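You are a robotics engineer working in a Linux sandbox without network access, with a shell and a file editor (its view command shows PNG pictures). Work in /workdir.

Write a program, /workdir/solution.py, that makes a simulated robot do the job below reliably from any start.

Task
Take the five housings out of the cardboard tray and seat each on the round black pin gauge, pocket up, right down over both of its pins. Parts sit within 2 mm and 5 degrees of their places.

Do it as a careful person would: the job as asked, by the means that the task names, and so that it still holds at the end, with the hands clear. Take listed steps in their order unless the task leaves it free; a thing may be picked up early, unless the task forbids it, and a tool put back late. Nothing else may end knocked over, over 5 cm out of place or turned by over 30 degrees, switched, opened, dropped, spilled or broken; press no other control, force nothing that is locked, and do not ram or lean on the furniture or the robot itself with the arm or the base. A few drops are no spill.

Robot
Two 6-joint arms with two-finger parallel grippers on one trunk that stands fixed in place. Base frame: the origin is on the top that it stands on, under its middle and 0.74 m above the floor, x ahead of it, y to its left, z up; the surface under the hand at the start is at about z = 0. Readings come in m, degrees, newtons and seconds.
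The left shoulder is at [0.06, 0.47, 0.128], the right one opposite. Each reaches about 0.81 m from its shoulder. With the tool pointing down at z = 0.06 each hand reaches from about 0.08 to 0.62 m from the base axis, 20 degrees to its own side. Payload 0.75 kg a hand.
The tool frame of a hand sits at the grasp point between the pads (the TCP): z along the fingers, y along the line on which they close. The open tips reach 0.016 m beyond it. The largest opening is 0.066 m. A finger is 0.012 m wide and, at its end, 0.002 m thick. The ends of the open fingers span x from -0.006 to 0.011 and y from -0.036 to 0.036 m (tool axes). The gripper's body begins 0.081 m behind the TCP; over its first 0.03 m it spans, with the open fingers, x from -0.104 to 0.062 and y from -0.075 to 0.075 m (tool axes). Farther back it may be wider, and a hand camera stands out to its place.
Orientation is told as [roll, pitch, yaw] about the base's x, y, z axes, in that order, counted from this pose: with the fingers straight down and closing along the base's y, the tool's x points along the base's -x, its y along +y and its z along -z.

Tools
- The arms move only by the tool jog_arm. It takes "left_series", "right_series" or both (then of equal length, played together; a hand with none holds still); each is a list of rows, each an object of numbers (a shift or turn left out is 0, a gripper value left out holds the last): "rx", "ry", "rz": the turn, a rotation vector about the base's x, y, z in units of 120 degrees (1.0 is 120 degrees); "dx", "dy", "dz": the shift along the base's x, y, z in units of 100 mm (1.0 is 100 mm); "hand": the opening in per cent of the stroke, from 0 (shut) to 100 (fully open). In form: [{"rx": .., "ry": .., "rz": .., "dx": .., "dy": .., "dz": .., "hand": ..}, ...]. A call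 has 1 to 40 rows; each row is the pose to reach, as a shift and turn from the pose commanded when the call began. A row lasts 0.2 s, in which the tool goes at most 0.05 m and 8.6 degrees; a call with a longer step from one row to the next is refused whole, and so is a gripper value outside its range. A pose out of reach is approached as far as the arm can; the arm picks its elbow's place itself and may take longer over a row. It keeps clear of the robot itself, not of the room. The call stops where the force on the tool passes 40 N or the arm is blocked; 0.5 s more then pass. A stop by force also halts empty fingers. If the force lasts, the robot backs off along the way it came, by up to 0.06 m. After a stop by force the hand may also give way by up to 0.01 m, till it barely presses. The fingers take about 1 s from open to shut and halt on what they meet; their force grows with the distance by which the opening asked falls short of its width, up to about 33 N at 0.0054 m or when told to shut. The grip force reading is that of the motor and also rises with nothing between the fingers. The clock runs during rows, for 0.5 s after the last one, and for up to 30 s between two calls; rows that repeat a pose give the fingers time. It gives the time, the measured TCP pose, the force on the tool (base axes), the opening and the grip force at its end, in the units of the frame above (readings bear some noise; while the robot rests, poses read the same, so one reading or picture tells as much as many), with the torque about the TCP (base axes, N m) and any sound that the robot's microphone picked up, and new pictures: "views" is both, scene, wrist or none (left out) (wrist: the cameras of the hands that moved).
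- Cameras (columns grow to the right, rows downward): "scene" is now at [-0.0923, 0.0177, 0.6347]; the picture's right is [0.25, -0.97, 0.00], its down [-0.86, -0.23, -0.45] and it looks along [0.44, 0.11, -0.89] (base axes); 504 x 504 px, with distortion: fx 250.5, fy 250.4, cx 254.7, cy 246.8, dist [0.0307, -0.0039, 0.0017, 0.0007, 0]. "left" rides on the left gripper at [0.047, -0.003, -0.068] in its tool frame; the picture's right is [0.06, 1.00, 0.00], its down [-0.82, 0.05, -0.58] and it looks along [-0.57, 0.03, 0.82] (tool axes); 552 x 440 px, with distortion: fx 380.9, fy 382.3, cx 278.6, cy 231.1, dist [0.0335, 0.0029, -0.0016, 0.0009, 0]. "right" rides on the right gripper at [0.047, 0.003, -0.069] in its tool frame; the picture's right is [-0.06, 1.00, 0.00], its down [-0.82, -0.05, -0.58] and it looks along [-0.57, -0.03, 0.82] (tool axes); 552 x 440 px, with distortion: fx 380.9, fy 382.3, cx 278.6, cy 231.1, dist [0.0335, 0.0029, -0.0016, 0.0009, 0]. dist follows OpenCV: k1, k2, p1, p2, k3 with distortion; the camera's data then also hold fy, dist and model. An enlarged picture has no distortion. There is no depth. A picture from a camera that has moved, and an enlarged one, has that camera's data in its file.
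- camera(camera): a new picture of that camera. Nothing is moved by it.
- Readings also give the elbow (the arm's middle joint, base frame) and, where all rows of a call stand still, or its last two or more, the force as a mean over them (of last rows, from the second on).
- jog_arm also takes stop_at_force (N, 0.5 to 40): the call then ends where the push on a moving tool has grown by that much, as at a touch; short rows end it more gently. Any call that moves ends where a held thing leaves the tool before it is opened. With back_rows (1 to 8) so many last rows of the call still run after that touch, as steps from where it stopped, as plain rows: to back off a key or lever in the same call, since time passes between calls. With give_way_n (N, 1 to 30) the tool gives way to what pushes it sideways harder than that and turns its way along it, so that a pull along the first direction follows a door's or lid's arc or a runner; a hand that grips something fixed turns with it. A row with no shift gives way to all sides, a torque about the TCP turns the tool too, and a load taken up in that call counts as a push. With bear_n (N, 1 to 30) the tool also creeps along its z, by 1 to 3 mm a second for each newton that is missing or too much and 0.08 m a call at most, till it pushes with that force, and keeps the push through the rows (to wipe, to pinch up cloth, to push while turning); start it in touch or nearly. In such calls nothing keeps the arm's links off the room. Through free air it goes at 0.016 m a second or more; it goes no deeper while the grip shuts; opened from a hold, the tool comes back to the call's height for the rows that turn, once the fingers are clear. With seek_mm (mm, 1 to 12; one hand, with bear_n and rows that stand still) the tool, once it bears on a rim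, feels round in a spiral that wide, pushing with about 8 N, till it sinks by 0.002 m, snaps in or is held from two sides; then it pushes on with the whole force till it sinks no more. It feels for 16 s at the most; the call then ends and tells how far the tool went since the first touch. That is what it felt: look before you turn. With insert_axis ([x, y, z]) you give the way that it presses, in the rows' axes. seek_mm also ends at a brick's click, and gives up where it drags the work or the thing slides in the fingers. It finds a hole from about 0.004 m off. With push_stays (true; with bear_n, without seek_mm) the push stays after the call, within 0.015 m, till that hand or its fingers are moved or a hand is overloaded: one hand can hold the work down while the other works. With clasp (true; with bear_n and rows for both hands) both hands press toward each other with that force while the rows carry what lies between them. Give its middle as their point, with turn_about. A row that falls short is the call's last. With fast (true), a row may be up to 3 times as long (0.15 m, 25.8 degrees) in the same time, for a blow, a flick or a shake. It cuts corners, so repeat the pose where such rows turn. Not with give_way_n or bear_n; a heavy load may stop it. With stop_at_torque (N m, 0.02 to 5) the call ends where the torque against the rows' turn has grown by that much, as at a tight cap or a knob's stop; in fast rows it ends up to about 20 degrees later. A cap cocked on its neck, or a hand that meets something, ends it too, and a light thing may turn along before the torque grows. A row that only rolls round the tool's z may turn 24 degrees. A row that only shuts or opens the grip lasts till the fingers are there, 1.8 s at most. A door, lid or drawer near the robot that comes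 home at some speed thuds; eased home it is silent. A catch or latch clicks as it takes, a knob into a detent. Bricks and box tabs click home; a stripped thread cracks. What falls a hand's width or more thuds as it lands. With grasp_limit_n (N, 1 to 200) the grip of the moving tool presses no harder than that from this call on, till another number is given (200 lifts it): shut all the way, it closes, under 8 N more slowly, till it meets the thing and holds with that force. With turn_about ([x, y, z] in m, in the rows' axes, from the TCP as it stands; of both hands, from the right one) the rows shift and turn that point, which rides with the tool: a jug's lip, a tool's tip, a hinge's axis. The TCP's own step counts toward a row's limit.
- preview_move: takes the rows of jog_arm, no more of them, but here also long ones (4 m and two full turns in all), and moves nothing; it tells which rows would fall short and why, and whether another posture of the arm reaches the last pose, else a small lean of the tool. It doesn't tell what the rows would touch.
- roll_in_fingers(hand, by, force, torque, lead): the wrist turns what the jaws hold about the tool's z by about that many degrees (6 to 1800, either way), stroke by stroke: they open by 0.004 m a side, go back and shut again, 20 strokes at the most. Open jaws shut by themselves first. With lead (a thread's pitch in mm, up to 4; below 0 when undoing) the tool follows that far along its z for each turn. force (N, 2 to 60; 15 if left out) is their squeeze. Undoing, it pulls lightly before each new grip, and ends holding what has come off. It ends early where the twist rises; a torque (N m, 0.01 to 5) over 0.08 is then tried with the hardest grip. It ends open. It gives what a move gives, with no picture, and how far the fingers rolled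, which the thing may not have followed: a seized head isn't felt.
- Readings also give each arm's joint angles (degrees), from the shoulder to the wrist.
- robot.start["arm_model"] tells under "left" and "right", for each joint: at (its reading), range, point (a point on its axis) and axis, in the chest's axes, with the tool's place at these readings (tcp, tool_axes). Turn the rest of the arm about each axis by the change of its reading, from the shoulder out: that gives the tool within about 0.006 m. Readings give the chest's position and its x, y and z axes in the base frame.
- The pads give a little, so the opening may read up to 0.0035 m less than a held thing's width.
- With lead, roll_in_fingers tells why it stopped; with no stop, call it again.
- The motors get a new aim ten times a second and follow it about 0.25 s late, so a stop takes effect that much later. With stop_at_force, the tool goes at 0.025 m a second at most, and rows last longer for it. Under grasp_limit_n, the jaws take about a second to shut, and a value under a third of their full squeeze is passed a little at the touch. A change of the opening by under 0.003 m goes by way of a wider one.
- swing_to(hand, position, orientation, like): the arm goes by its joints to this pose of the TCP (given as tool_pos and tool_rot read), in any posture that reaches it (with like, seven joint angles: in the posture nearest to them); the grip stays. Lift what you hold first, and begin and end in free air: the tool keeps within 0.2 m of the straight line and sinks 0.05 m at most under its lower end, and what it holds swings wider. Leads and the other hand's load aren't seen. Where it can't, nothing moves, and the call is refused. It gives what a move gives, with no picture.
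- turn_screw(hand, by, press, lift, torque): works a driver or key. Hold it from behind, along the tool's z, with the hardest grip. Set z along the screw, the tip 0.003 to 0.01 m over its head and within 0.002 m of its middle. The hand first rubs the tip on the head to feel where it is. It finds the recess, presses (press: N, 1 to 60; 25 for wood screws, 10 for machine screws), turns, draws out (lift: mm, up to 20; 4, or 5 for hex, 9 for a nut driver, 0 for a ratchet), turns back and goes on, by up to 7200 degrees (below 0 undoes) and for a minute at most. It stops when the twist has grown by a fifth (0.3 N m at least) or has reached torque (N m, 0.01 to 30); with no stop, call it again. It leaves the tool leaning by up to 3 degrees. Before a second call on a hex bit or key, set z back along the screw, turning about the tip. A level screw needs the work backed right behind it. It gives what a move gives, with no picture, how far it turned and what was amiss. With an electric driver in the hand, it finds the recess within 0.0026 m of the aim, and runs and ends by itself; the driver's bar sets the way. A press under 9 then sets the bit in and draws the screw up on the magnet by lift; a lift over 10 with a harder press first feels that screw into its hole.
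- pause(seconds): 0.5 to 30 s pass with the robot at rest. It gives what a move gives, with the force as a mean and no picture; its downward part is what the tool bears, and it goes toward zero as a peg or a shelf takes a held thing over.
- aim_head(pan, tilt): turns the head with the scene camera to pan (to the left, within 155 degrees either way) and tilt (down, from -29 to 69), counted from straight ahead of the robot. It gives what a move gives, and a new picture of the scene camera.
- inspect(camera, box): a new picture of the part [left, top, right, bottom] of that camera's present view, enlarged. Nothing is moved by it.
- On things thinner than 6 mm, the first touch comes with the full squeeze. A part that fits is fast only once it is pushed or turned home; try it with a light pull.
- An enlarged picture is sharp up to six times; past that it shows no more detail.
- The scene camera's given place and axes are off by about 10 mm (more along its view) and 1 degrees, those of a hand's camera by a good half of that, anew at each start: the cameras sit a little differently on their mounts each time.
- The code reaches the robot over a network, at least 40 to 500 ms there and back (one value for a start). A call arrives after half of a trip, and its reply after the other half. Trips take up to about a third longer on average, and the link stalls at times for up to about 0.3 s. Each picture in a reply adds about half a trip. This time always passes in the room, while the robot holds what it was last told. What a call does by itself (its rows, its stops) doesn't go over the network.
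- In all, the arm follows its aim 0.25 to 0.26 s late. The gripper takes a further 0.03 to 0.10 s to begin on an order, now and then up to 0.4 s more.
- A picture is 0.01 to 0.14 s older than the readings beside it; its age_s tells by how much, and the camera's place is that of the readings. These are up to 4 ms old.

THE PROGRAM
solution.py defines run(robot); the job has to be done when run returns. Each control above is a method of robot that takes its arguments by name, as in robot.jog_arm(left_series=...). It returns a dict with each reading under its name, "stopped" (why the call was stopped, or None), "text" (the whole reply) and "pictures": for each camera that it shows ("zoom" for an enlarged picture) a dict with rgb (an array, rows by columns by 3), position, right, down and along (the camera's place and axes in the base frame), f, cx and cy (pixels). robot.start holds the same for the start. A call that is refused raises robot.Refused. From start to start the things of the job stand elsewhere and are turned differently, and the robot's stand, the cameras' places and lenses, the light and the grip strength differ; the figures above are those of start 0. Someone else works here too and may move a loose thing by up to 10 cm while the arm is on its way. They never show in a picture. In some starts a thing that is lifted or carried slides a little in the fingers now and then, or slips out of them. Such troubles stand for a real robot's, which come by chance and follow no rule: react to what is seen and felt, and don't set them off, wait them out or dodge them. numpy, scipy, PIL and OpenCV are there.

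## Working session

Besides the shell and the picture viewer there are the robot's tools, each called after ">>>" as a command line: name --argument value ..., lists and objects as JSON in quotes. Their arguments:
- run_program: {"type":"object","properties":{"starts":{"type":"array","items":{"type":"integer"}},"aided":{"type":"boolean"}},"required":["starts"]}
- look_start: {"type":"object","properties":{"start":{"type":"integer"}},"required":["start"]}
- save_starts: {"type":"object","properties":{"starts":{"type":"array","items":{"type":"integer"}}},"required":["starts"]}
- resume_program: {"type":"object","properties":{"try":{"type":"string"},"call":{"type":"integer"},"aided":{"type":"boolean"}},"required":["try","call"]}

Start 0 reads:
t: 0.0
left_tool_pos: [0.3229, 0.4796, 0.2801]
left_tool_rot: [0.1, 0.4, 0.1]
left_contact_force: [-0.8, 0.1, 0.2]
left_torque: [-0.01, 0.0, 0.02]
left_gripper_width: 0.0655
left_finger_force: 0.0
left_joint angles: [-2.0, -17.2, 0.0, 98.1, -0.1, 99.5, -2.0]
left_elbow: [0.0259, 0.4687, 0.4301]
right_tool_pos: [0.3959, -0.4705, 0.2048]
right_tool_rot: [-0.1, 0.6, 0.1]
right_contact_force: [-0.6, 0.9, -0.1]
right_torque: [-0.02, 0.01, 0.02]
right_gripper_width: 0.066
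right_finger_force: 0.1
right_joint angles: [0.0, -3.9, 0.0, 99.0, -0.2, 85.5, -0.1]
right_elbow: [0.0996, -0.4683, 0.4315]
chest position: [0.0001, 0.0002, 0.1281]
chest axes: [[1.0, 0.0, 0.0], [0.0, 1.0, 0.0], [0.0, 0.0, 1.0]]
head pan, tilt: [14.7, 63.0]
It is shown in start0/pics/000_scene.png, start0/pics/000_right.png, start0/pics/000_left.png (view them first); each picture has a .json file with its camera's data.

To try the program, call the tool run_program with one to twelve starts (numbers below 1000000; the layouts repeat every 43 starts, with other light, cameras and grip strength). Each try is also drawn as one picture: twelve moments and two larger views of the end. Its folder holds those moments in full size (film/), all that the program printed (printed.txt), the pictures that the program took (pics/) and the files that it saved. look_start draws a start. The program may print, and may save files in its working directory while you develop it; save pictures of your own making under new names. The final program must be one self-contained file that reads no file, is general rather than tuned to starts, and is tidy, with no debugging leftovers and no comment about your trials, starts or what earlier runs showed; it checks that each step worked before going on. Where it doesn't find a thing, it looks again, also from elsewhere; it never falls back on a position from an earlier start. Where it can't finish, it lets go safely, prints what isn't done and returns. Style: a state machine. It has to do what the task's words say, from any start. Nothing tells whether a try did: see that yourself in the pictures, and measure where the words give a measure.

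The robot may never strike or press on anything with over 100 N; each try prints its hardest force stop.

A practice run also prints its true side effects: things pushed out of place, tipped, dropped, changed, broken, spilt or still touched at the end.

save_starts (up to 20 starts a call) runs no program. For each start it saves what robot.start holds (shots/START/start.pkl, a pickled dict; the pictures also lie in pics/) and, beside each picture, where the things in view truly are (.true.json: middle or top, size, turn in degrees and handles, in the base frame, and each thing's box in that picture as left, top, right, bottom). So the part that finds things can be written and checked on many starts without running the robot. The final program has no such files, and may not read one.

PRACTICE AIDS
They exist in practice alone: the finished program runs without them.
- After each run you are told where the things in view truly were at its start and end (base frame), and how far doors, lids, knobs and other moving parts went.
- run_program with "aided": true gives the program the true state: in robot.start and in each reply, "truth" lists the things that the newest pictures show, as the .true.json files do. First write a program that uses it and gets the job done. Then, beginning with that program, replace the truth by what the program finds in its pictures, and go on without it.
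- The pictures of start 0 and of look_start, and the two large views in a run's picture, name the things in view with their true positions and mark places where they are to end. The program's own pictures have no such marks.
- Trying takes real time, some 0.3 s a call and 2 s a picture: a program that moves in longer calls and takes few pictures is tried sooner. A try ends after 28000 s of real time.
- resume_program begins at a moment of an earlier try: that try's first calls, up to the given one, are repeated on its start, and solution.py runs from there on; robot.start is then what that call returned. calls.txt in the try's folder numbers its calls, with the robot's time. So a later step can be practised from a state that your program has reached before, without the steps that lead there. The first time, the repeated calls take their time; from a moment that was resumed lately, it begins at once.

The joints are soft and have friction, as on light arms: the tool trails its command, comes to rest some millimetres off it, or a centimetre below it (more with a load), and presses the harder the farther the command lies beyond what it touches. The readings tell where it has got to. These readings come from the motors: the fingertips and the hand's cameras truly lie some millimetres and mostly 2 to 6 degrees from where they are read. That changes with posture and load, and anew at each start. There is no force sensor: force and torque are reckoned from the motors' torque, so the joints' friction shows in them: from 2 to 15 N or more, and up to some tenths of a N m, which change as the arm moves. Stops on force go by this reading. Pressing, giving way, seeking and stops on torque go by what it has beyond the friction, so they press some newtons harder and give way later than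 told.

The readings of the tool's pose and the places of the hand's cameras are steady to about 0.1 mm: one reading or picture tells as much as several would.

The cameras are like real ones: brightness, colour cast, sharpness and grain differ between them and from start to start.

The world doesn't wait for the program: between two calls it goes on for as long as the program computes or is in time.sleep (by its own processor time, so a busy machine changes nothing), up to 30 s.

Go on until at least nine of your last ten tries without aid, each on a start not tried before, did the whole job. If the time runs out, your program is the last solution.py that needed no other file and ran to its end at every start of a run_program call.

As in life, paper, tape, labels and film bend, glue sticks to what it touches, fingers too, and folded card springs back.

```bash
cd /workdir; ls -laR . | head -50; cat start0/pics/*.json; nproc; free -g; python3 -c "import numpy, scipy, cv2, PIL; print(numpy.__version__, scipy.__version__, cv2.__version__, PIL.__version__)"; python3 --version
```

```text
.:
total 16
drwxr-xr-x  4 agent agent 4096 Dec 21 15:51 .
drwxr-xr-x 22 root  root  4096 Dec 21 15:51 ..
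drwxr-xr-x  2 agent agent 4096 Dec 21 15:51 pics
drwxr-xr-x  3 agent agent 4096 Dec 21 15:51 start0

./pics:
total 8
drwxr-xr-x 2 agent agent 4096 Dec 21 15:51 .
drwxr-xr-x 4 agent agent 4096 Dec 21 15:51 ..

./start0:
total 12
drwxr-xr-x 3 agent agent 4096 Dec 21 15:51 .
drwxr-xr-x 4 agent agent 4096 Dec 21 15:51 ..
drwxr-xr-x 2 agent agent 4096 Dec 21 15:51 pics

./start0/pics:
total 812
drwxr-xr-x 2 agent agent   4096 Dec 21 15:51 .
drwxr-xr-x 3 agent agent   4096 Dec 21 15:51 ..
-rw-r--r-- 1 agent agent    273 Jan  1  1970 000_left.json
-rw-r--r-- 1 agent agent 265399 Jan  1  1970 000_left.png
-rw-r--r-- 1 agent agent    278 Jan  1  1970 000_right.json
-rw-r--r-- 1 agent agent 226894 Jan  1  1970 000_right.png
-rw-r--r-- 1 agent agent    277 Jan  1  1970 000_scene.json
-rw-r--r-- 1 agent agent 311580 Jan  1  1970 000_scene.png
{"position": [0.2757, 0.476, 0.3485], "right": [-0.0619, 0.9981, 0.0016], "down": [0.8204, 0.05, 0.5696], "along": [0.5684, 0.0367, -0.8219], "f": 380.9, "cx": 278.6, "cy": 231.1, "fy": 382.3, "dist": [0.0335, 0.0029, -0.0016, 0.0009, 0], "model": "radial", "age_s": 0.048}{"position": [0.3497, -0.4677, 0.2732], "right": [0.0574, 0.9983, -0.0033], "down": [0.8228, -0.0454, 0.5666], "along": [0.5655, -0.0353, -0.824], "f": 380.9, "cx": 278.6, "cy": 231.1, "fy": 382.3, "dist": [0.0335, 0.0029, -0.0016, 0.0009, 0], "model": "radial", "age_s": 0.022}{"position": [-0.0923, 0.0177, 0.6347], "right": [0.2531, -0.9674, 0.0], "down": [-0.8622, -0.2256, -0.4535], "along": [0.4388, 0.1148, -0.8912], "f": 250.5, "cx": 254.7, "cy": 246.8, "fy": 250.4, "dist": [0.0307, -0.0039, 0.0017, 0.0007, 0], "model": "radial", "age_s": 0.037}2
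               total        used        free      shared  buff/cache   available
Mem:               3           0           3           0           0           3
Swap:              0           0           0
2.3.5 1.16.1 4.12.0 12.3.0
Python 3.13.15
```

View /workdir/start0/pics/000_scene.png

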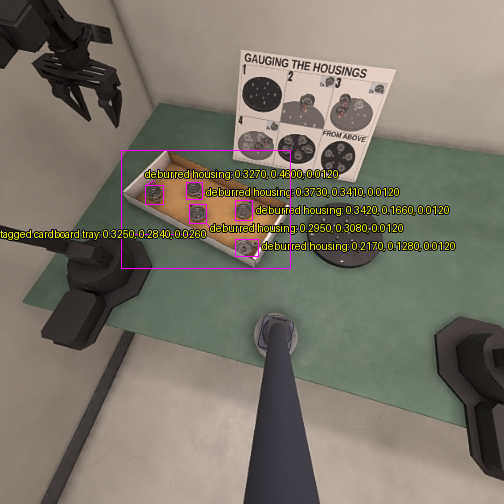

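View /workdir/start0/pics/000_right.png

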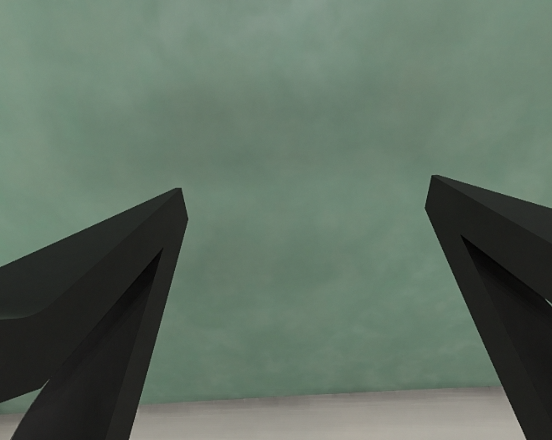

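View /workdir/start0/pics/000_left.png

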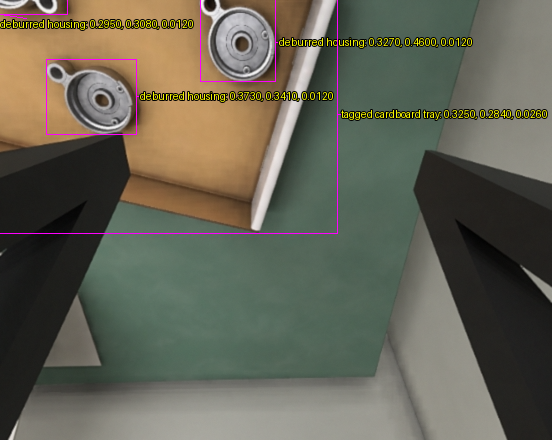

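>>> save_starts --starts '[0,1,2,3,4,5,6,7,8,9,10,11,12,13,14,15,16,17,18,19]'

```text
shots/0: start.pkl, pics/000_scene.true.json, pics/000_right.true.json, pics/000_left.true.json
shots/1: start.pkl, pics/000_scene.true.json, pics/000_right.true.json, pics/000_left.true.json
shots/2: start.pkl, pics/000_scene.true.json, pics/000_right.true.json, pics/000_left.true.json
shots/3: start.pkl, pics/000_scene.true.json, pics/000_right.true.json, pics/000_left.true.json
shots/4: start.pkl, pics/000_scene.true.json, pics/000_right.true.json, pics/000_left.true.json
shots/5: start.pkl, pics/000_scene.true.json, pics/000_right.true.json, pics/000_left.true.json
shots/6: start.pkl, pics/000_scene.true.json, pics/000_right.true.json, pics/000_left.true.json
shots/7: start.pkl, pics/000_scene.true.json, pics/000_right.true.json, pics/000_left.true.json
shots/8: start.pkl, pics/000_scene.true.json, pics/000_right.true.json, pics/000_left.true.json
shots/9: start.pkl, pics/000_scene.true.json, pics/000_right.true.json, pics/000_left.true.json
shots/10: start.pkl, pics/000_scene.true.json, pics/000_right.true.json, pics/000_left.true.json
shots/11: start.pkl, pics/000_scene.true.json, pics/000_right.true.json, pics/000_left.true.json
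shots/12: start.pkl, pics/000_scene.true.json, pics/000_right.true.json, pics/000_left.true.json
shots/13: start.pkl, pics/000_scene.true.json, pics/000_right.true.json, pics/000_left.true.json
shots/14: start.pkl, pics/000_scene.true.json, pics/000_right.true.json, pics/000_left.true.json
shots/15: start.pkl, pics/000_scene.true.json, pics/000_right.true.json, pics/000_left.true.json
shots/16: start.pkl, pics/000_scene.true.json, pics/000_right.true.json, pics/000_left.true.json
shots/17: start.pkl, pics/000_scene.true.json, pics/000_right.true.json, pics/000_left.true.json
shots/18: start.pkl, pics/000_scene.true.json, pics/000_right.true.json, pics/000_left.true.json
shots/19: start.pkl, pics/000_scene.true.json, pics/000_right.true.json, pics/000_left.true.json
```

>>> look_start --start 1

```text
t: 0.0
left_tool_pos: [0.3959, 0.4707, 0.2418]
left_tool_rot: [0.0, 0.6, 0.0]
left_contact_force: [-0.5, 0.1, -0.6]
left_torque: [-0.02, 0.03, -0.02]
left_gripper_width: 0.0656
left_finger_force: 0.0
left_joint angles: [-0.1, -4.0, 0.0, 92.1, 0.0, 92.6, -0.2]
left_elbow: [0.1022, 0.4696, 0.4314]
right_tool_pos: [0.3614, -0.4776, 0.2467]
right_tool_rot: [-0.1, 0.5, -0.1]
right_contact_force: [-0.3, 0.2, 0.3]
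right_torque: [-0.05, -0.01, -0.01]
right_gripper_width: 0.066
right_finger_force: 0.1
right_joint angles: [-1.4, -10.6, 0.0, 98.2, -0.1, 92.9, -1.4]
right_elbow: [0.0641, -0.4706, 0.4363]
chest position: [-0.0001, -0.0002, 0.128]
chest axes: [[1.0, 0.0004, 0.0], [-0.0004, 1.0, 0.0], [0.0, 0.0, 1.0]]
head pan, tilt: [-6.8, 55.4]
pictures: runs/002_start1/pics/000_scene.png, runs/002_start1/pics/000_right.png, runs/002_start1/pics/000_left.png
```

```bash
cd /workdir; cat shots/0/pics/000_scene.true.json; echo; cat shots/1/pics/000_scene.true.json; echo; python3 -c "
import pickle
s=pickle.load(open('shots/0/start.pkl','rb'))
for k,v in s.items():
    if k=='pictures':
        for c,p in v.items(): print(c,{a:(b if a!='rgb' else b.shape) for a,b in p.items()})
    else: print(k,':',v)
"
```

```text
{"time_s": 0.0, "things": [{"name": "deburred housing", "centre": [0.327, 0.46, 0.012], "size": [0.066, 0.051, 0.017], "yaw": -140.0, "tilt": 0, "foot_top_z": [0.003, 0.02], "box": [145, 185, 163, 204]}, {"name": "deburred housing", "centre": [0.373, 0.341, 0.012], "size": [0.066, 0.051, 0.017], "yaw": -130.0, "tilt": 0, "foot_top_z": [0.003, 0.02], "box": [186, 182, 202, 199]}, {"name": "deburred housing", "centre": [0.295, 0.308, 0.012], "size": [0.066, 0.051, 0.017], "yaw": 55.0, "tilt": 0, "foot_top_z": [0.003, 0.02], "box": [189, 204, 206, 223]}, {"name": "deburred housing", "centre": [0.342, 0.166, 0.012], "size": [0.066, 0.051, 0.017], "yaw": -20.0, "tilt": 0, "foot_top_z": [0.003, 0.02], "box": [235, 200, 252, 220]}, {"name": "deburred housing", "centre": [0.217, 0.128, 0.012], "size": [0.066, 0.051, 0.017], "yaw": -60.0, "tilt": 0, "foot_top_z": [0.003, 0.02], "box": [235, 239, 258, 256]}, {"name": "tagged cardboard tray", "centre": [0.325, 0.284, 0.026], "size": [0.206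, 0.459, 0.052], "yaw": -15.0, "tilt": 0, "foot_top_z": [0.0, 0.052], "box": [121, 150, 290, 268]}]}
{"time_s": 0.0, "things": [{"name": "deburred housing", "centre": [0.316, -0.333, 0.012], "size": [0.066, 0.051, 0.017], "yaw": -135.0, "tilt": 0, "foot_top_z": [0.003, 0.02], "box": [315, 240, 333, 253]}, {"name": "deburred housing", "centre": [0.229, -0.251, 0.012], "size": [0.066, 0.051, 0.017], "yaw": 76.0, "tilt": 0, "foot_top_z": [0.003, 0.02], "box": [301, 263, 321, 277]}, {"name": "deburred housing", "centre": [0.284, -0.186, 0.012], "size": [0.066, 0.051, 0.017], "yaw": -99.0, "tilt": 0, "foot_top_z": [0.003, 0.02], "box": [281, 252, 299, 265]}, {"name": "deburred housing", "centre": [0.205, -0.108, 0.012], "size": [0.066, 0.051, 0.017], "yaw": -39.0, "tilt": 0, "foot_top_z": [0.003, 0.02], "box": [266, 271, 281, 288]}, {"name": "deburred housing", "centre": [0.206, 0.002, 0.012], "size": [0.066, 0.051, 0.017], "yaw": -103.0, "tilt": 0, "foot_top_z": [0.003, 0.02], "box": [234, 275, 253, 290]}, {"name": "tagged cardboard tray", "centre": [0.246, -0.178, 0.026], "size": [0.206, 0.459, 0.052], "yaw": -169.0, "tilt": 0, "foot_top_z": [0.0, 0.052], "box": [224, 226, 365, 314]}]}
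stopped : None
text : t: 0.0
left_tool_pos: [0.3229, 0.4796, 0.2801]
left_tool_rot: [0.1, 0.4, 0.1]
left_contact_force: [-0.8, 0.1, 0.2]
left_torque: [-0.01, 0.0, 0.02]
left_gripper_width: 0.0655
left_finger_force: 0.0
left_joint angles: [-2.0, -17.2, 0.0, 98.1, -0.1, 99.5, -2.0]
left_elbow: [0.0259, 0.4687, 0.4301]
right_tool_pos: [0.3959, -0.4705, 0.2048]
right_tool_rot: [-0.1, 0.6, 0.1]
right_contact_force: [-0.6, 0.9, -0.1]
right_torque: [-0.02, 0.01, 0.02]
right_gripper_width: 0.066
right_finger_force: 0.1
right_joint angles: [0.0, -3.9, 0.0, 99.0, -0.2, 85.5, -0.1]
right_elbow: [0.0996, -0.4683, 0.4315]
chest position: [0.0001, 0.0002, 0.1281]
chest axes: [[1.0, 0.0, 0.0], [0.0, 1.0, 0.0], [0.0, 0.0, 1.0]]
head pan, tilt: [14.7, 63.0]
t : 0.0
left_tool_pos : [0.3229, 0.4796, 0.2801]
left_tool_rot : [0.1, 0.4, 0.1]
left_contact_force : [-0.8, 0.1, 0.2]
left_torque : [-0.01, 0.0, 0.02]
left_gripper_width : 0.0655
left_finger_force : 0.0
left_joint angles : [-2.0, -17.2, 0.0, 98.1, -0.1, 99.5, -2.0]
left_elbow : [0.0259, 0.4687, 0.4301]
right_tool_pos : [0.3959, -0.4705, 0.2048]
right_tool_rot : [-0.1, 0.6, 0.1]
right_contact_force : [-0.6, 0.9, -0.1]
right_torque : [-0.02, 0.01, 0.02]
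right_gripper_width : 0.066
right_finger_force : 0.1
right_joint angles : [0.0, -3.9, 0.0, 99.0, -0.2, 85.5, -0.1]
right_elbow : [0.0996, -0.4683, 0.4315]
chest position : [0.0001, 0.0002, 0.1281]
chest axes : [[1.0, 0.0, 0.0], [0.0, 1.0, 0.0], [0.0, 0.0, 1.0]]
head pan, tilt : [14.7, 63.0]
scene {'position': array([-0.0923,  0.0177,  0.6347]), 'right': array([ 0.2531, -0.9674,  0.    ]), 'down': array([-0.8622, -0.2256, -0.4535]), 'along': array([ 0.4388,  0.1148, -0.8912]), 'f': 250.5, 'cx': 254.7, 'cy': 246.8, 'fy': 250.4, 'dist': array([ 0.0307, -0.0039,  0.0017,  0.0007,  0.    ]), 'model': 'radial', 'age_s': 0.037, 'rgb': (504, 504, 3)}
right {'position': array([ 0.3497, -0.4677,  0.2732]), 'right': array([ 0.0574,  0.9983, -0.0033]), 'down': array([ 0.8228, -0.0454,  0.5666]), 'along': array([ 0.5655, -0.0353, -0.824 ]), 'f': 380.9, 'cx': 278.6, 'cy': 231.1, 'fy': 382.3, 'dist': array([ 0.0335,  0.0029, -0.0016,  0.0009,  0.    ]), 'model': 'radial', 'age_s': 0.022, 'rgb': (440, 552, 3)}
left {'position': array([0.2757, 0.476 , 0.3485]), 'right': array([-0.0619,  0.9981,  0.0016]), 'down': array([0.8204, 0.05  , 0.5696]), 'along': array([ 0.5684,  0.0367, -0.8219]), 'f': 380.9, 'cx': 278.6, 'cy': 231.1, 'fy': 382.3, 'dist': array([ 0.0335,  0.0029, -0.0016,  0.0009,  0.    ]), 'model': 'radial', 'age_s': 0.048, 'rgb': (440, 552, 3)}
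arm_model : {'left': {'at': [-2.02, -17.19, 0.0, 98.08, -0.1, 99.52, -1.97], 'range': [[-175.0, 175.0], [-104.0, 70.0], [0.0, 0.0], [2.0, 178.0], [-175.0, 175.0], [-105.0, 126.0], [-175.0, 175.0]], 'point': [[0.06, 0.47, -0.048], [0.06, 0.47, 0.0], [0.06, 0.47, 0.0], [0.0282, 0.4689, 0.3042], [0.2256, 0.4758, 0.3359], [0.3243, 0.4793, 0.3517], [0.3235, 0.4795, 0.247]], 'axis': [[0.0, 0.0, -1.0], [-0.0353, 0.9994, 0.0], [0.0, 0.0, 0.0], [-0.0353, 0.9994, 0.0], [-0.9868, -0.0349, -0.1583], [-0.0356, 0.9994, 0.0017], [0.0072, -0.0014, 1.0]], 'slides': [False, False, False, False, False, False, False], 'tcp': [0.3229, 0.4796, 0.152], 'tool_axes': [[-1.0, -0.0019, 0.0064], [-0.0019, 1.0, 0.0014], [-0.0064, 0.0014, -1.0]]}, 'right': {'at': [0.0, -3.87, 0.0, 99.04, -0.15, 85.46, -0.15], 'range': [[-175.0, 175.0], [-104.0, 70.0], [0.0, 0.0], [2.0, 178.0], [-175.0, 175.0], [-105.0, 126.0], [-175.0, 175.0]], 'point': [[0.06, -0.47, -0.048], [0.06, -0.47, 0.0], [0.06, -0.47, 0.0], [0.0992, -0.47, 0.3034], [0.2983, -0.47, 0.2854], [0.3979, -0.47, 0.2764], [0.3968, -0.4703, 0.1716]], 'axis': [[0.0, 0.0, 1.0], [0.0, 1.0, 0.0], [0.0, 0.0, 0.0], [0.0, 1.0, 0.0], [0.9959, 0.0, -0.09], [-0.0002, 1.0, -0.0026], [-0.0109, -0.0026, -0.9999]], 'slides': [False, False, False, False, False, False, False], 'tcp': [0.3958, -0.4705, 0.0766], 'tool_axes': [[-0.9999, -0.002, 0.0101], [-0.002, 1.0, -0.0026], [-0.0101, -0.0026, -0.9999]]}}
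```

View /workdir/runs/002_start1/pics/000_scene.png

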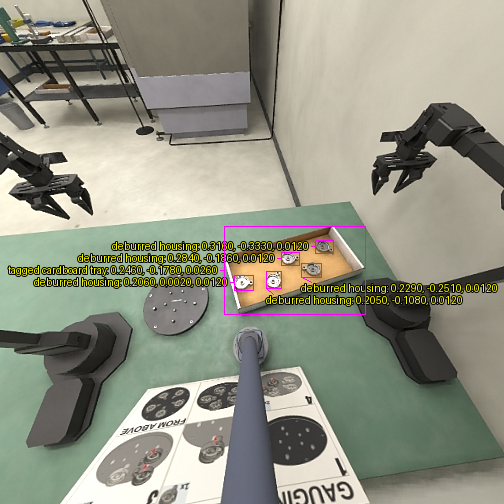

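>>> save_starts --starts '[20,21,22,23,24,25,26,27,28,29,30,31,32,33,34,35,36,37,38,39]'

```text
shots/20: start.pkl, pics/000_scene.true.json, pics/000_right.true.json, pics/000_left.true.json
shots/21: start.pkl, pics/000_scene.true.json, pics/000_right.true.json, pics/000_left.true.json
shots/22: start.pkl, pics/000_scene.true.json, pics/000_right.true.json, pics/000_left.true.json
shots/23: start.pkl, pics/000_scene.true.json, pics/000_right.true.json, pics/000_left.true.json
shots/24: start.pkl, pics/000_scene.true.json, pics/000_right.true.json, pics/000_left.true.json
shots/25: start.pkl, pics/000_scene.true.json, pics/000_right.true.json, pics/000_left.true.json
shots/26: start.pkl, pics/000_scene.true.json, pics/000_right.true.json, pics/000_left.true.json
shots/27: start.pkl, pics/000_scene.true.json, pics/000_right.true.json, pics/000_left.true.json
shots/28: start.pkl, pics/000_scene.true.json, pics/000_right.true.json, pics/000_left.true.json
shots/29: start.pkl, pics/000_scene.true.json, pics/000_right.true.json, pics/000_left.true.json
shots/30: start.pkl, pics/000_scene.true.json, pics/000_right.true.json, pics/000_left.true.json
shots/31: start.pkl, pics/000_scene.true.json, pics/000_right.true.json, pics/000_left.true.json
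shots/32: start.pkl, pics/000_scene.true.json, pics/000_right.true.json, pics/000_left.true.json
shots/33: start.pkl, pics/000_scene.true.json, pics/000_right.true.json, pics/000_left.true.json
shots/34: start.pkl, pics/000_scene.true.json, pics/000_right.true.json, pics/000_left.true.json
shots/35: start.pkl, pics/000_scene.true.json, pics/000_right.true.json, pics/000_left.true.json
shots/36: start.pkl, pics/000_scene.true.json, pics/000_right.true.json, pics/000_left.true.json
shots/37: start.pkl, pics/000_scene.true.json, pics/000_right.true.json, pics/000_left.true.json
shots/38: start.pkl, pics/000_scene.true.json, pics/000_right.true.json, pics/000_left.true.json
shots/39: start.pkl, pics/000_scene.true.json, pics/000_right.true.json, pics/000_left.true.json
```

>>> save_starts --starts '[40,41,42]'

```text
shots/40: start.pkl, pics/000_scene.true.json, pics/000_right.true.json, pics/000_left.true.json
shots/41: start.pkl, pics/000_scene.true.json, pics/000_right.true.json, pics/000_left.true.json
shots/42: start.pkl, pics/000_scene.true.json, pics/000_right.true.json, pics/000_left.true.json
```

```bash
cd /workdir; mkdir -p dev view; cat > dev/mont.py <<'E'
import pickle, numpy as np, cv2, json
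ims=[]
for i in range(43):
    s=pickle.load(open(f'shots/{i}/start.pkl','rb'))
    im=s['pictures']['scene']['rgb'].copy()
    cv2.putText(im,str(i),(5,30),0,1,(255,0,0),2)
    ims.append(im)
    t=json.load(open(f'shots/{i}/pics/000_scene.true.json'))
    print(i,s['head pan, tilt'],s['pictures']['scene']['position'],[(x['name'][:6],x['centre'][:2],x['yaw']) for x in t['things'] if 'hous' not in x['name']], sum('hous' in x['name'] for x in t['things']), set((x['tilt'],tuple(x['size'])) for x in t['things'] if 'hous' in x['name']))
for k in range(0,43,12):
    g=ims[k:k+12]
    while len(g)<12: g.append(np.zeros_like(ims[0]))
    m=np.vstack([np.hstack(g[r*4:r*4+4]) for r in range(3)])
    cv2.imwrite(f'view/m{k//12}.png',m[...,::-1])
E
python3 dev/mont.py
```

```text
0 [14.7, 63.0] [-0.0923  0.0177  0.6347] [('tagged', [0.325, 0.284], -15.0)] 5 {(0, (0.066, 0.051, 0.017))}
1 [-6.8, 55.4] [-0.0803 -0.0095  0.6447] [('tagged', [0.246, -0.178], -169.0)] 5 {(0, (0.066, 0.051, 0.017))}
2 [15.2, 55.9] [-0.0832  0.0208  0.644 ] [('tagged', [0.276, 0.244], -11.0)] 5 {(0, (0.066, 0.051, 0.017))}
3 [-4.4, 59.9] [-0.0858 -0.0056  0.6387] [('tagged', [0.221, 0.12], 1.0), ('gaugin', [0.637, 0.012], -96.0)] 5 {(0, (0.066, 0.051, 0.017))}
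4 [4.6, 52.9] [-0.0769  0.0067  0.6483] [('tagged', [0.312, 0.177], 8.0), ('gaugin', [0.578, 0.027], -91.0)] 5 {(0, (0.066, 0.051, 0.017))}
5 [-0.7, 56.1] [-0.0807 -0.0009  0.6436] [('tagged', [0.215, 0.128], 12.0), ('gaugin', [0.538, -0.09], -84.0)] 5 {(0, (0.066, 0.051, 0.017))}
6 [9.1, 56.4] [-0.0819  0.0125  0.6433] [('tagged', [0.356, 0.192], -2.0), ('gaugin', [0.62, -0.154], -102.0)] 5 {(0, (0.066, 0.051, 0.017))}
7 [12.4, 52.9] [-0.0785  0.0178  0.6483] [('gaugin', [0.54, -0.079], -84.0), ('tagged', [0.285, 0.16], 1.0)] 5 {(0, (0.066, 0.051, 0.017))}
8 [7.9, 65.9] [-0.0948  0.0091  0.6313] [('tagged', [0.334, 0.174], 14.0), ('gaugin', [0.66, -0.05], -92.0)] 5 {(0, (0.066, 0.051, 0.017))}
9 [0.7, 68.8] [-0.0986  0.0008  0.6281] [('tagged', [0.224, 0.12], -1.0), ('gaugin', [0.465, -0.121], -90.0)] 5 {(0, (0.066, 0.051, 0.017))}
10 [0.1, 66.2] [-9.47e-02  2.00e-04  6.31e-01] [('tagged', [0.282, 0.138], 14.0), ('gaugin', [0.584, -0.06], -83.0)] 5 {(0, (0.066, 0.051, 0.017))}
11 [6.2, 65.1] [-0.0934  0.0073  0.6322] [('tagged', [0.288, 0.186], 1.0), ('gaugin', [0.553, -0.046], -77.0)] 5 {(0, (0.066, 0.051, 0.017))}
12 [1.1, 59.9] [-0.0834  0.0014  0.6344] [('tagged', [0.34, 0.145], 0.0), ('gaugin', [0.586, -0.209], -94.0)] 5 {(0, (0.066, 0.051, 0.017))}
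13 [12.4, 64.2] [-0.0933  0.0147  0.6333] [('gaugin', [0.559, -0.128], -94.0), ('tagged', [0.267, 0.139], 10.0)] 5 {(0, (0.066, 0.051, 0.017))}
14 [14.2, 60.2] [-0.0883  0.0181  0.6383] [('tagged', [0.381, 0.218], 1.0), ('gaugin', [0.604, -0.027], -91.0)] 5 {(0, (0.066, 0.051, 0.017))}
15 [1.5, 61.6] [-0.088   0.0018  0.6365] [('tagged', [0.325, 0.194], 8.0), ('gaugin', [0.599, -0.109], -96.0)] 5 {(0, (0.066, 0.051, 0.017))}
16 [3.0, 60.8] [-0.0869  0.0038  0.6375] [('tagged', [0.281, 0.115], 13.0), ('gaugin', [0.613, -0.059], -93.0)] 5 {(0, (0.066, 0.051, 0.017))}
17 [9.9, 55.6] [-0.0812  0.0138  0.6444] [('tagged', [0.352, 0.18], 3.0), ('gaugin', [0.616, -0.146], -92.0)] 5 {(0, (0.066, 0.051, 0.017))}
18 [2.6, 57.6] [-0.0826  0.0036  0.6417] [('tagged', [0.359, 0.161], -8.0), ('gaugin', [0.651, -0.036], -90.0)] 5 {(0, (0.066, 0.051, 0.017))}
19 [2.4, 55.3] [-0.0797  0.0034  0.6448] [('tagged', [0.36, 0.186], -12.0), ('gaugin', [0.65, -0.035], -91.0)] 5 {(0, (0.066, 0.051, 0.017))}
20 [-0.5, 60.2] [-8.610e-02 -6.000e-04  6.382e-01] [('tagged', [0.37, 0.146], 9.0), ('gaugin', [0.651, -0.126], -86.0)] 5 {(0, (0.066, 0.051, 0.017))}
21 [7.3, 60.6] [-0.0872  0.0093  0.6377] [('gaugin', [0.574, -0.043], -91.0), ('tagged', [0.298, 0.144], -5.0)] 5 {(0, (0.066, 0.051, 0.017))}
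22 [2.7, 58.5] [-0.0839  0.0036  0.6405] [('tagged', [0.251, 0.161], -8.0), ('gaugin', [0.568, -0.074], -83.0)] 5 {(0, (0.066, 0.051, 0.017))}
23 [7.9, 55.3] [-0.0803  0.0111  0.6448] [('tagged', [0.29, 0.176], 3.0), ('gaugin', [0.572, -0.166], -96.0)] 5 {(0, (0.066, 0.051, 0.017))}
24 [4.4, 60.1] [-0.0862  0.0056  0.6384] [('tagged', [0.277, 0.115], -1.0), ('gaugin', [0.596, -0.102], -86.0)] 5 {(0, (0.066, 0.051, 0.017))}
25 [0.1, 47.2] [-7.030e-02  2.000e-04  6.568e-01] [('tagged', [0.353, 0.159], 1.0), ('gaugin', [0.647, -0.165], -93.0)] 5 {(0, (0.066, 0.051, 0.017))}
26 [-0.4, 67.5] [-9.660e-02 -4.000e-04  6.295e-01] [('tagged', [0.212, 0.13], 13.0), ('gaugin', [0.622, -0.172], -92.0)] 5 {(0, (0.066, 0.051, 0.017))}
27 [5.4, 45.1] [-0.0685  0.0087  0.6603] [('tagged', [0.431, 0.144], 3.0), ('gaugin', [0.665, -0.116], -91.0)] 5 {(0, (0.066, 0.051, 0.017))}
28 [10.7, 59.1] [-0.086   0.014   0.6396] [('gaugin', [0.587, -0.187], -83.0), ('tagged', [0.324, 0.209], 0.0)] 5 {(0, (0.066, 0.051, 0.017))}
29 [-3.8, 56.4] [-0.0812 -0.0052  0.6433] [('tagged', [0.267, 0.135], -13.0), ('gaugin', [0.579, -0.09], -87.0)] 5 {(0, (0.066, 0.051, 0.017))}
30 [3.9, 66.7] [-0.0957  0.0044  0.6303] [('tagged', [0.332, 0.12], 4.0), ('gaugin', [0.58, -0.127], -94.0)] 5 {(0, (0.066, 0.051, 0.017))}
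31 [-0.7, 67.4] [-0.0965 -0.0008  0.6296] [('tagged', [0.355, 0.143], 2.0), ('gaugin', [0.614, -0.143], -89.0)] 5 {(0, (0.066, 0.051, 0.017))}
32 [8.4, 66.3] [-0.0955  0.0095  0.6308] [('tagged', [0.332, 0.169], 6.0), ('gaugin', [0.631, -0.155], -95.0)] 5 {(0, (0.066, 0.051, 0.017))}
33 [11.2, 43.3] [-0.0681  0.0182  0.6632] [('tagged', [0.34, 0.215], 6.0), ('gaugin', [0.59, -0.115], -89.0)] 5 {(0, (0.066, 0.051, 0.017))}
34 [3.8, 51.7] [-0.0753  0.0056  0.6501] [('tagged', [0.266, 0.172], -14.0), ('gaugin', [0.623, -0.124], -88.0)] 5 {(0, (0.066, 0.051, 0.017))}
35 [0.9, 60.7] [-0.0867  0.0011  0.6376] [('tagged', [0.416, 0.179], 3.0), ('gaugin', [0.662, -0.107], -92.0)] 5 {(0, (0.066, 0.051, 0.017))}
36 [3.0, 55.0] [-0.0793  0.0042  0.6453] [('gaugin', [0.538, -0.083], -90.0), ('tagged', [0.262, 0.117], -10.0)] 5 {(0, (0.066, 0.051, 0.017))}
37 [10.7, 56.1] [-0.082   0.0147  0.6437] [('tagged', [0.391, 0.193], 1.0), ('gaugin', [0.637, -0.184], -92.0)] 5 {(0, (0.066, 0.051, 0.017))}
38 [7.3, 68.8] [-0.0991  0.0078  0.6281] [('gaugin', [0.529, -0.168], -92.0), ('tagged', [0.243, 0.13], 12.0)] 5 {(0, (0.066, 0.051, 0.017))}
39 [8.0, 53.8] [-0.0786  0.0114  0.6468] [('tagged', [0.311, 0.125], 11.0), ('gaugin', [0.609, -0.139], -79.0)] 5 {(0, (0.066, 0.051, 0.017))}
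40 [16.2, 52.3] [-0.0792  0.0235  0.6492] [('tagged', [0.362, 0.221], -8.0)] 5 {(0, (0.066, 0.051, 0.017))}
41 [-1.8, 65.6] [-0.0939 -0.0021  0.6316] [('tagged', [0.25, 0.125], -5.0), ('gaugin', [0.549, -0.106], -90.0)] 5 {(0, (0.066, 0.051, 0.017))}
42 [4.3, 56.1] [-0.0809  0.0059  0.6438] [('tagged', [0.336, 0.123], 4.0), ('gaugin', [0.646, -0.163], -95.0)] 5 {(0, (0.066, 0.051, 0.017))}
```

View /workdir/view/m0.png

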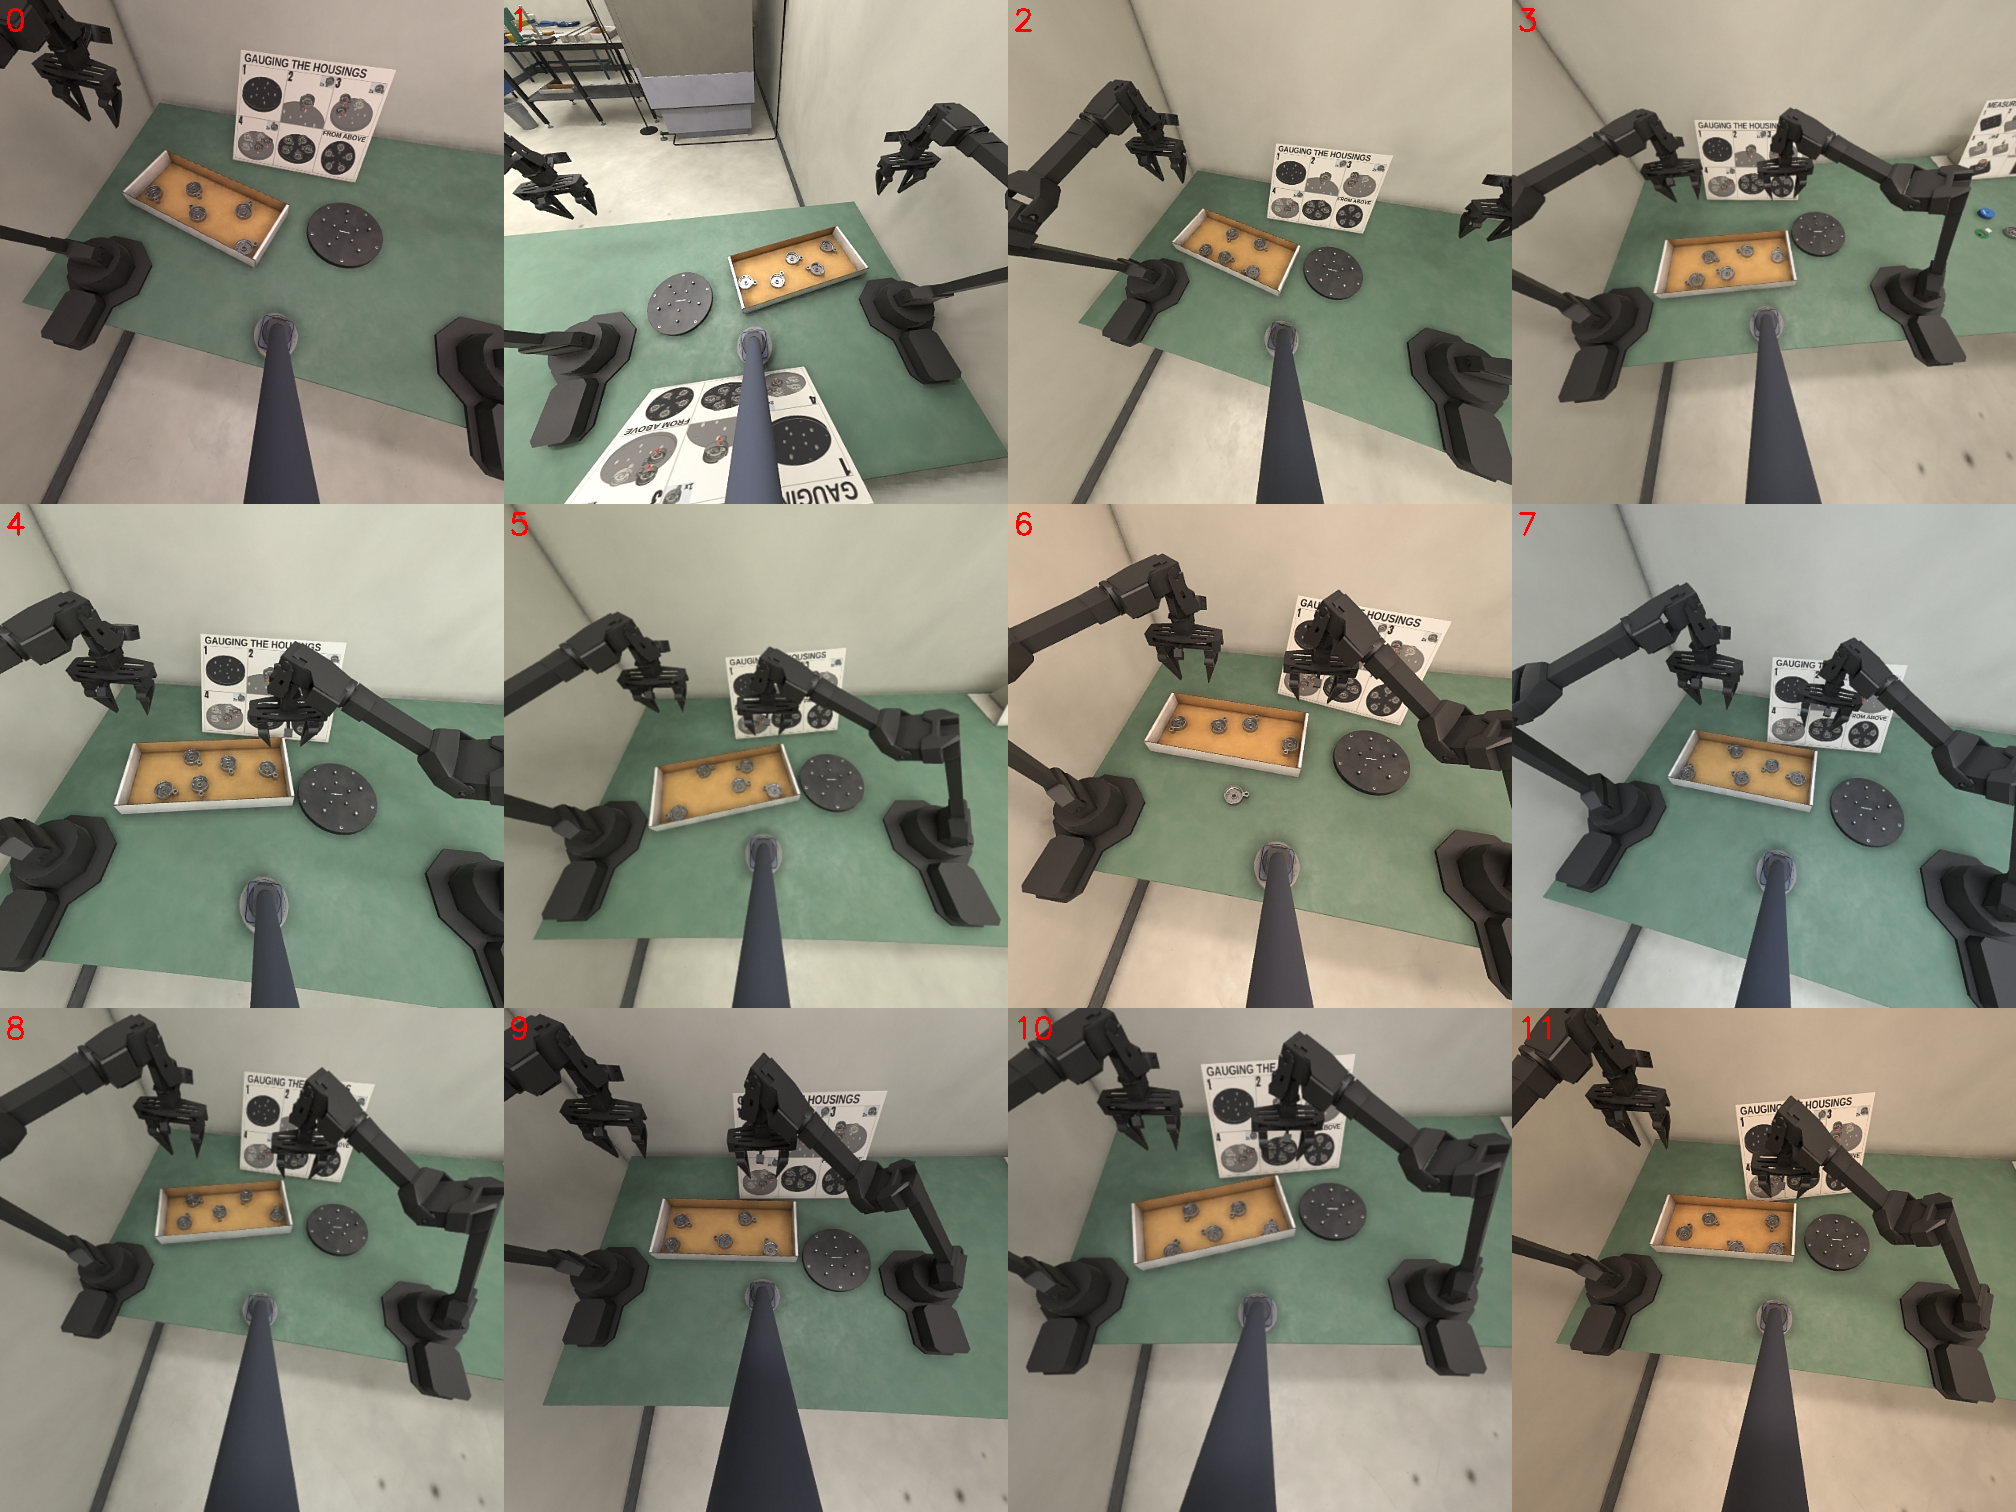

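```bash
cd /workdir; cat shots/3/pics/000_scene.true.json; for i in $(seq 0 42); do python3 -c "
import json,sys
for c in ['scene','left','right']:
    t=json.load(open('shots/$i/pics/000_%s.true.json'%c))
    for x in t['things']: print(x['name'], [k for k in x.keys()])
"; done | sort | uniq -c
```

```text
{"time_s": 0.0, "things": [{"name": "deburred housing", "centre": [0.165, 0.239, 0.012], "size": [0.066, 0.051, 0.017], "yaw": 105.0, "tilt": 0, "foot_top_z": [0.003, 0.02], "box": [172, 273, 193, 288]}, {"name": "deburred housing", "centre": [0.251, 0.188, 0.012], "size": [0.066, 0.051, 0.017], "yaw": -114.0, "tilt": 0, "foot_top_z": [0.003, 0.02], "box": [189, 250, 208, 264]}, {"name": "deburred housing", "centre": [0.185, 0.134, 0.012], "size": [0.066, 0.051, 0.017], "yaw": 71.0, "tilt": 0, "foot_top_z": [0.003, 0.02], "box": [204, 266, 223, 281]}, {"name": "deburred housing", "centre": [0.27, 0.061, 0.012], "size": [0.066, 0.051, 0.017], "yaw": 87.0, "tilt": 0, "foot_top_z": [0.003, 0.02], "box": [224, 244, 241, 258]}, {"name": "deburred housing", "centre": [0.243, -0.062, 0.012], "size": [0.066, 0.051, 0.017], "yaw": -8.0, "tilt": 0, "foot_top_z": [0.003, 0.02], "box": [259, 246, 272, 263]}, {"name": "tagged cardboard tray", "centre": [0.221, 0.12, 0.026], "size": [0.206, 0.459, 0.052], "yaw": 1.0, "tilt": 0, "foot_top_z": [0.0, 0.052], "box": [141, 230, 285, 298]}, {"name": "gauging leaflet", "centre": [0.637, 0.012, 0.133], "size": [0.42, 0.193, 0.265], "yaw": -96.0, "tilt": 0, "foot_top_z": [0.0, 0.265], "box": [182, 120, 290, 201]}]}    393 deburred housing ['name', 'centre', 'size', 'yaw', 'tilt', 'foot_top_z', 'box']
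    252 deburred housing ['name', 'centre', 'size', 'yaw', 'tilt', 'foot_top_z']
    114 gauging leaflet ['name', 'centre', 'size', 'yaw', 'tilt', 'foot_top_z', 'box']
      3 gauging leaflet ['name', 'centre', 'size', 'yaw', 'tilt', 'foot_top_z']
    121 tagged cardboard tray ['name', 'centre', 'size', 'yaw', 'tilt', 'foot_top_z', 'box']
      8 tagged cardboard tray ['name', 'centre', 'size', 'yaw', 'tilt', 'foot_top_z']
```

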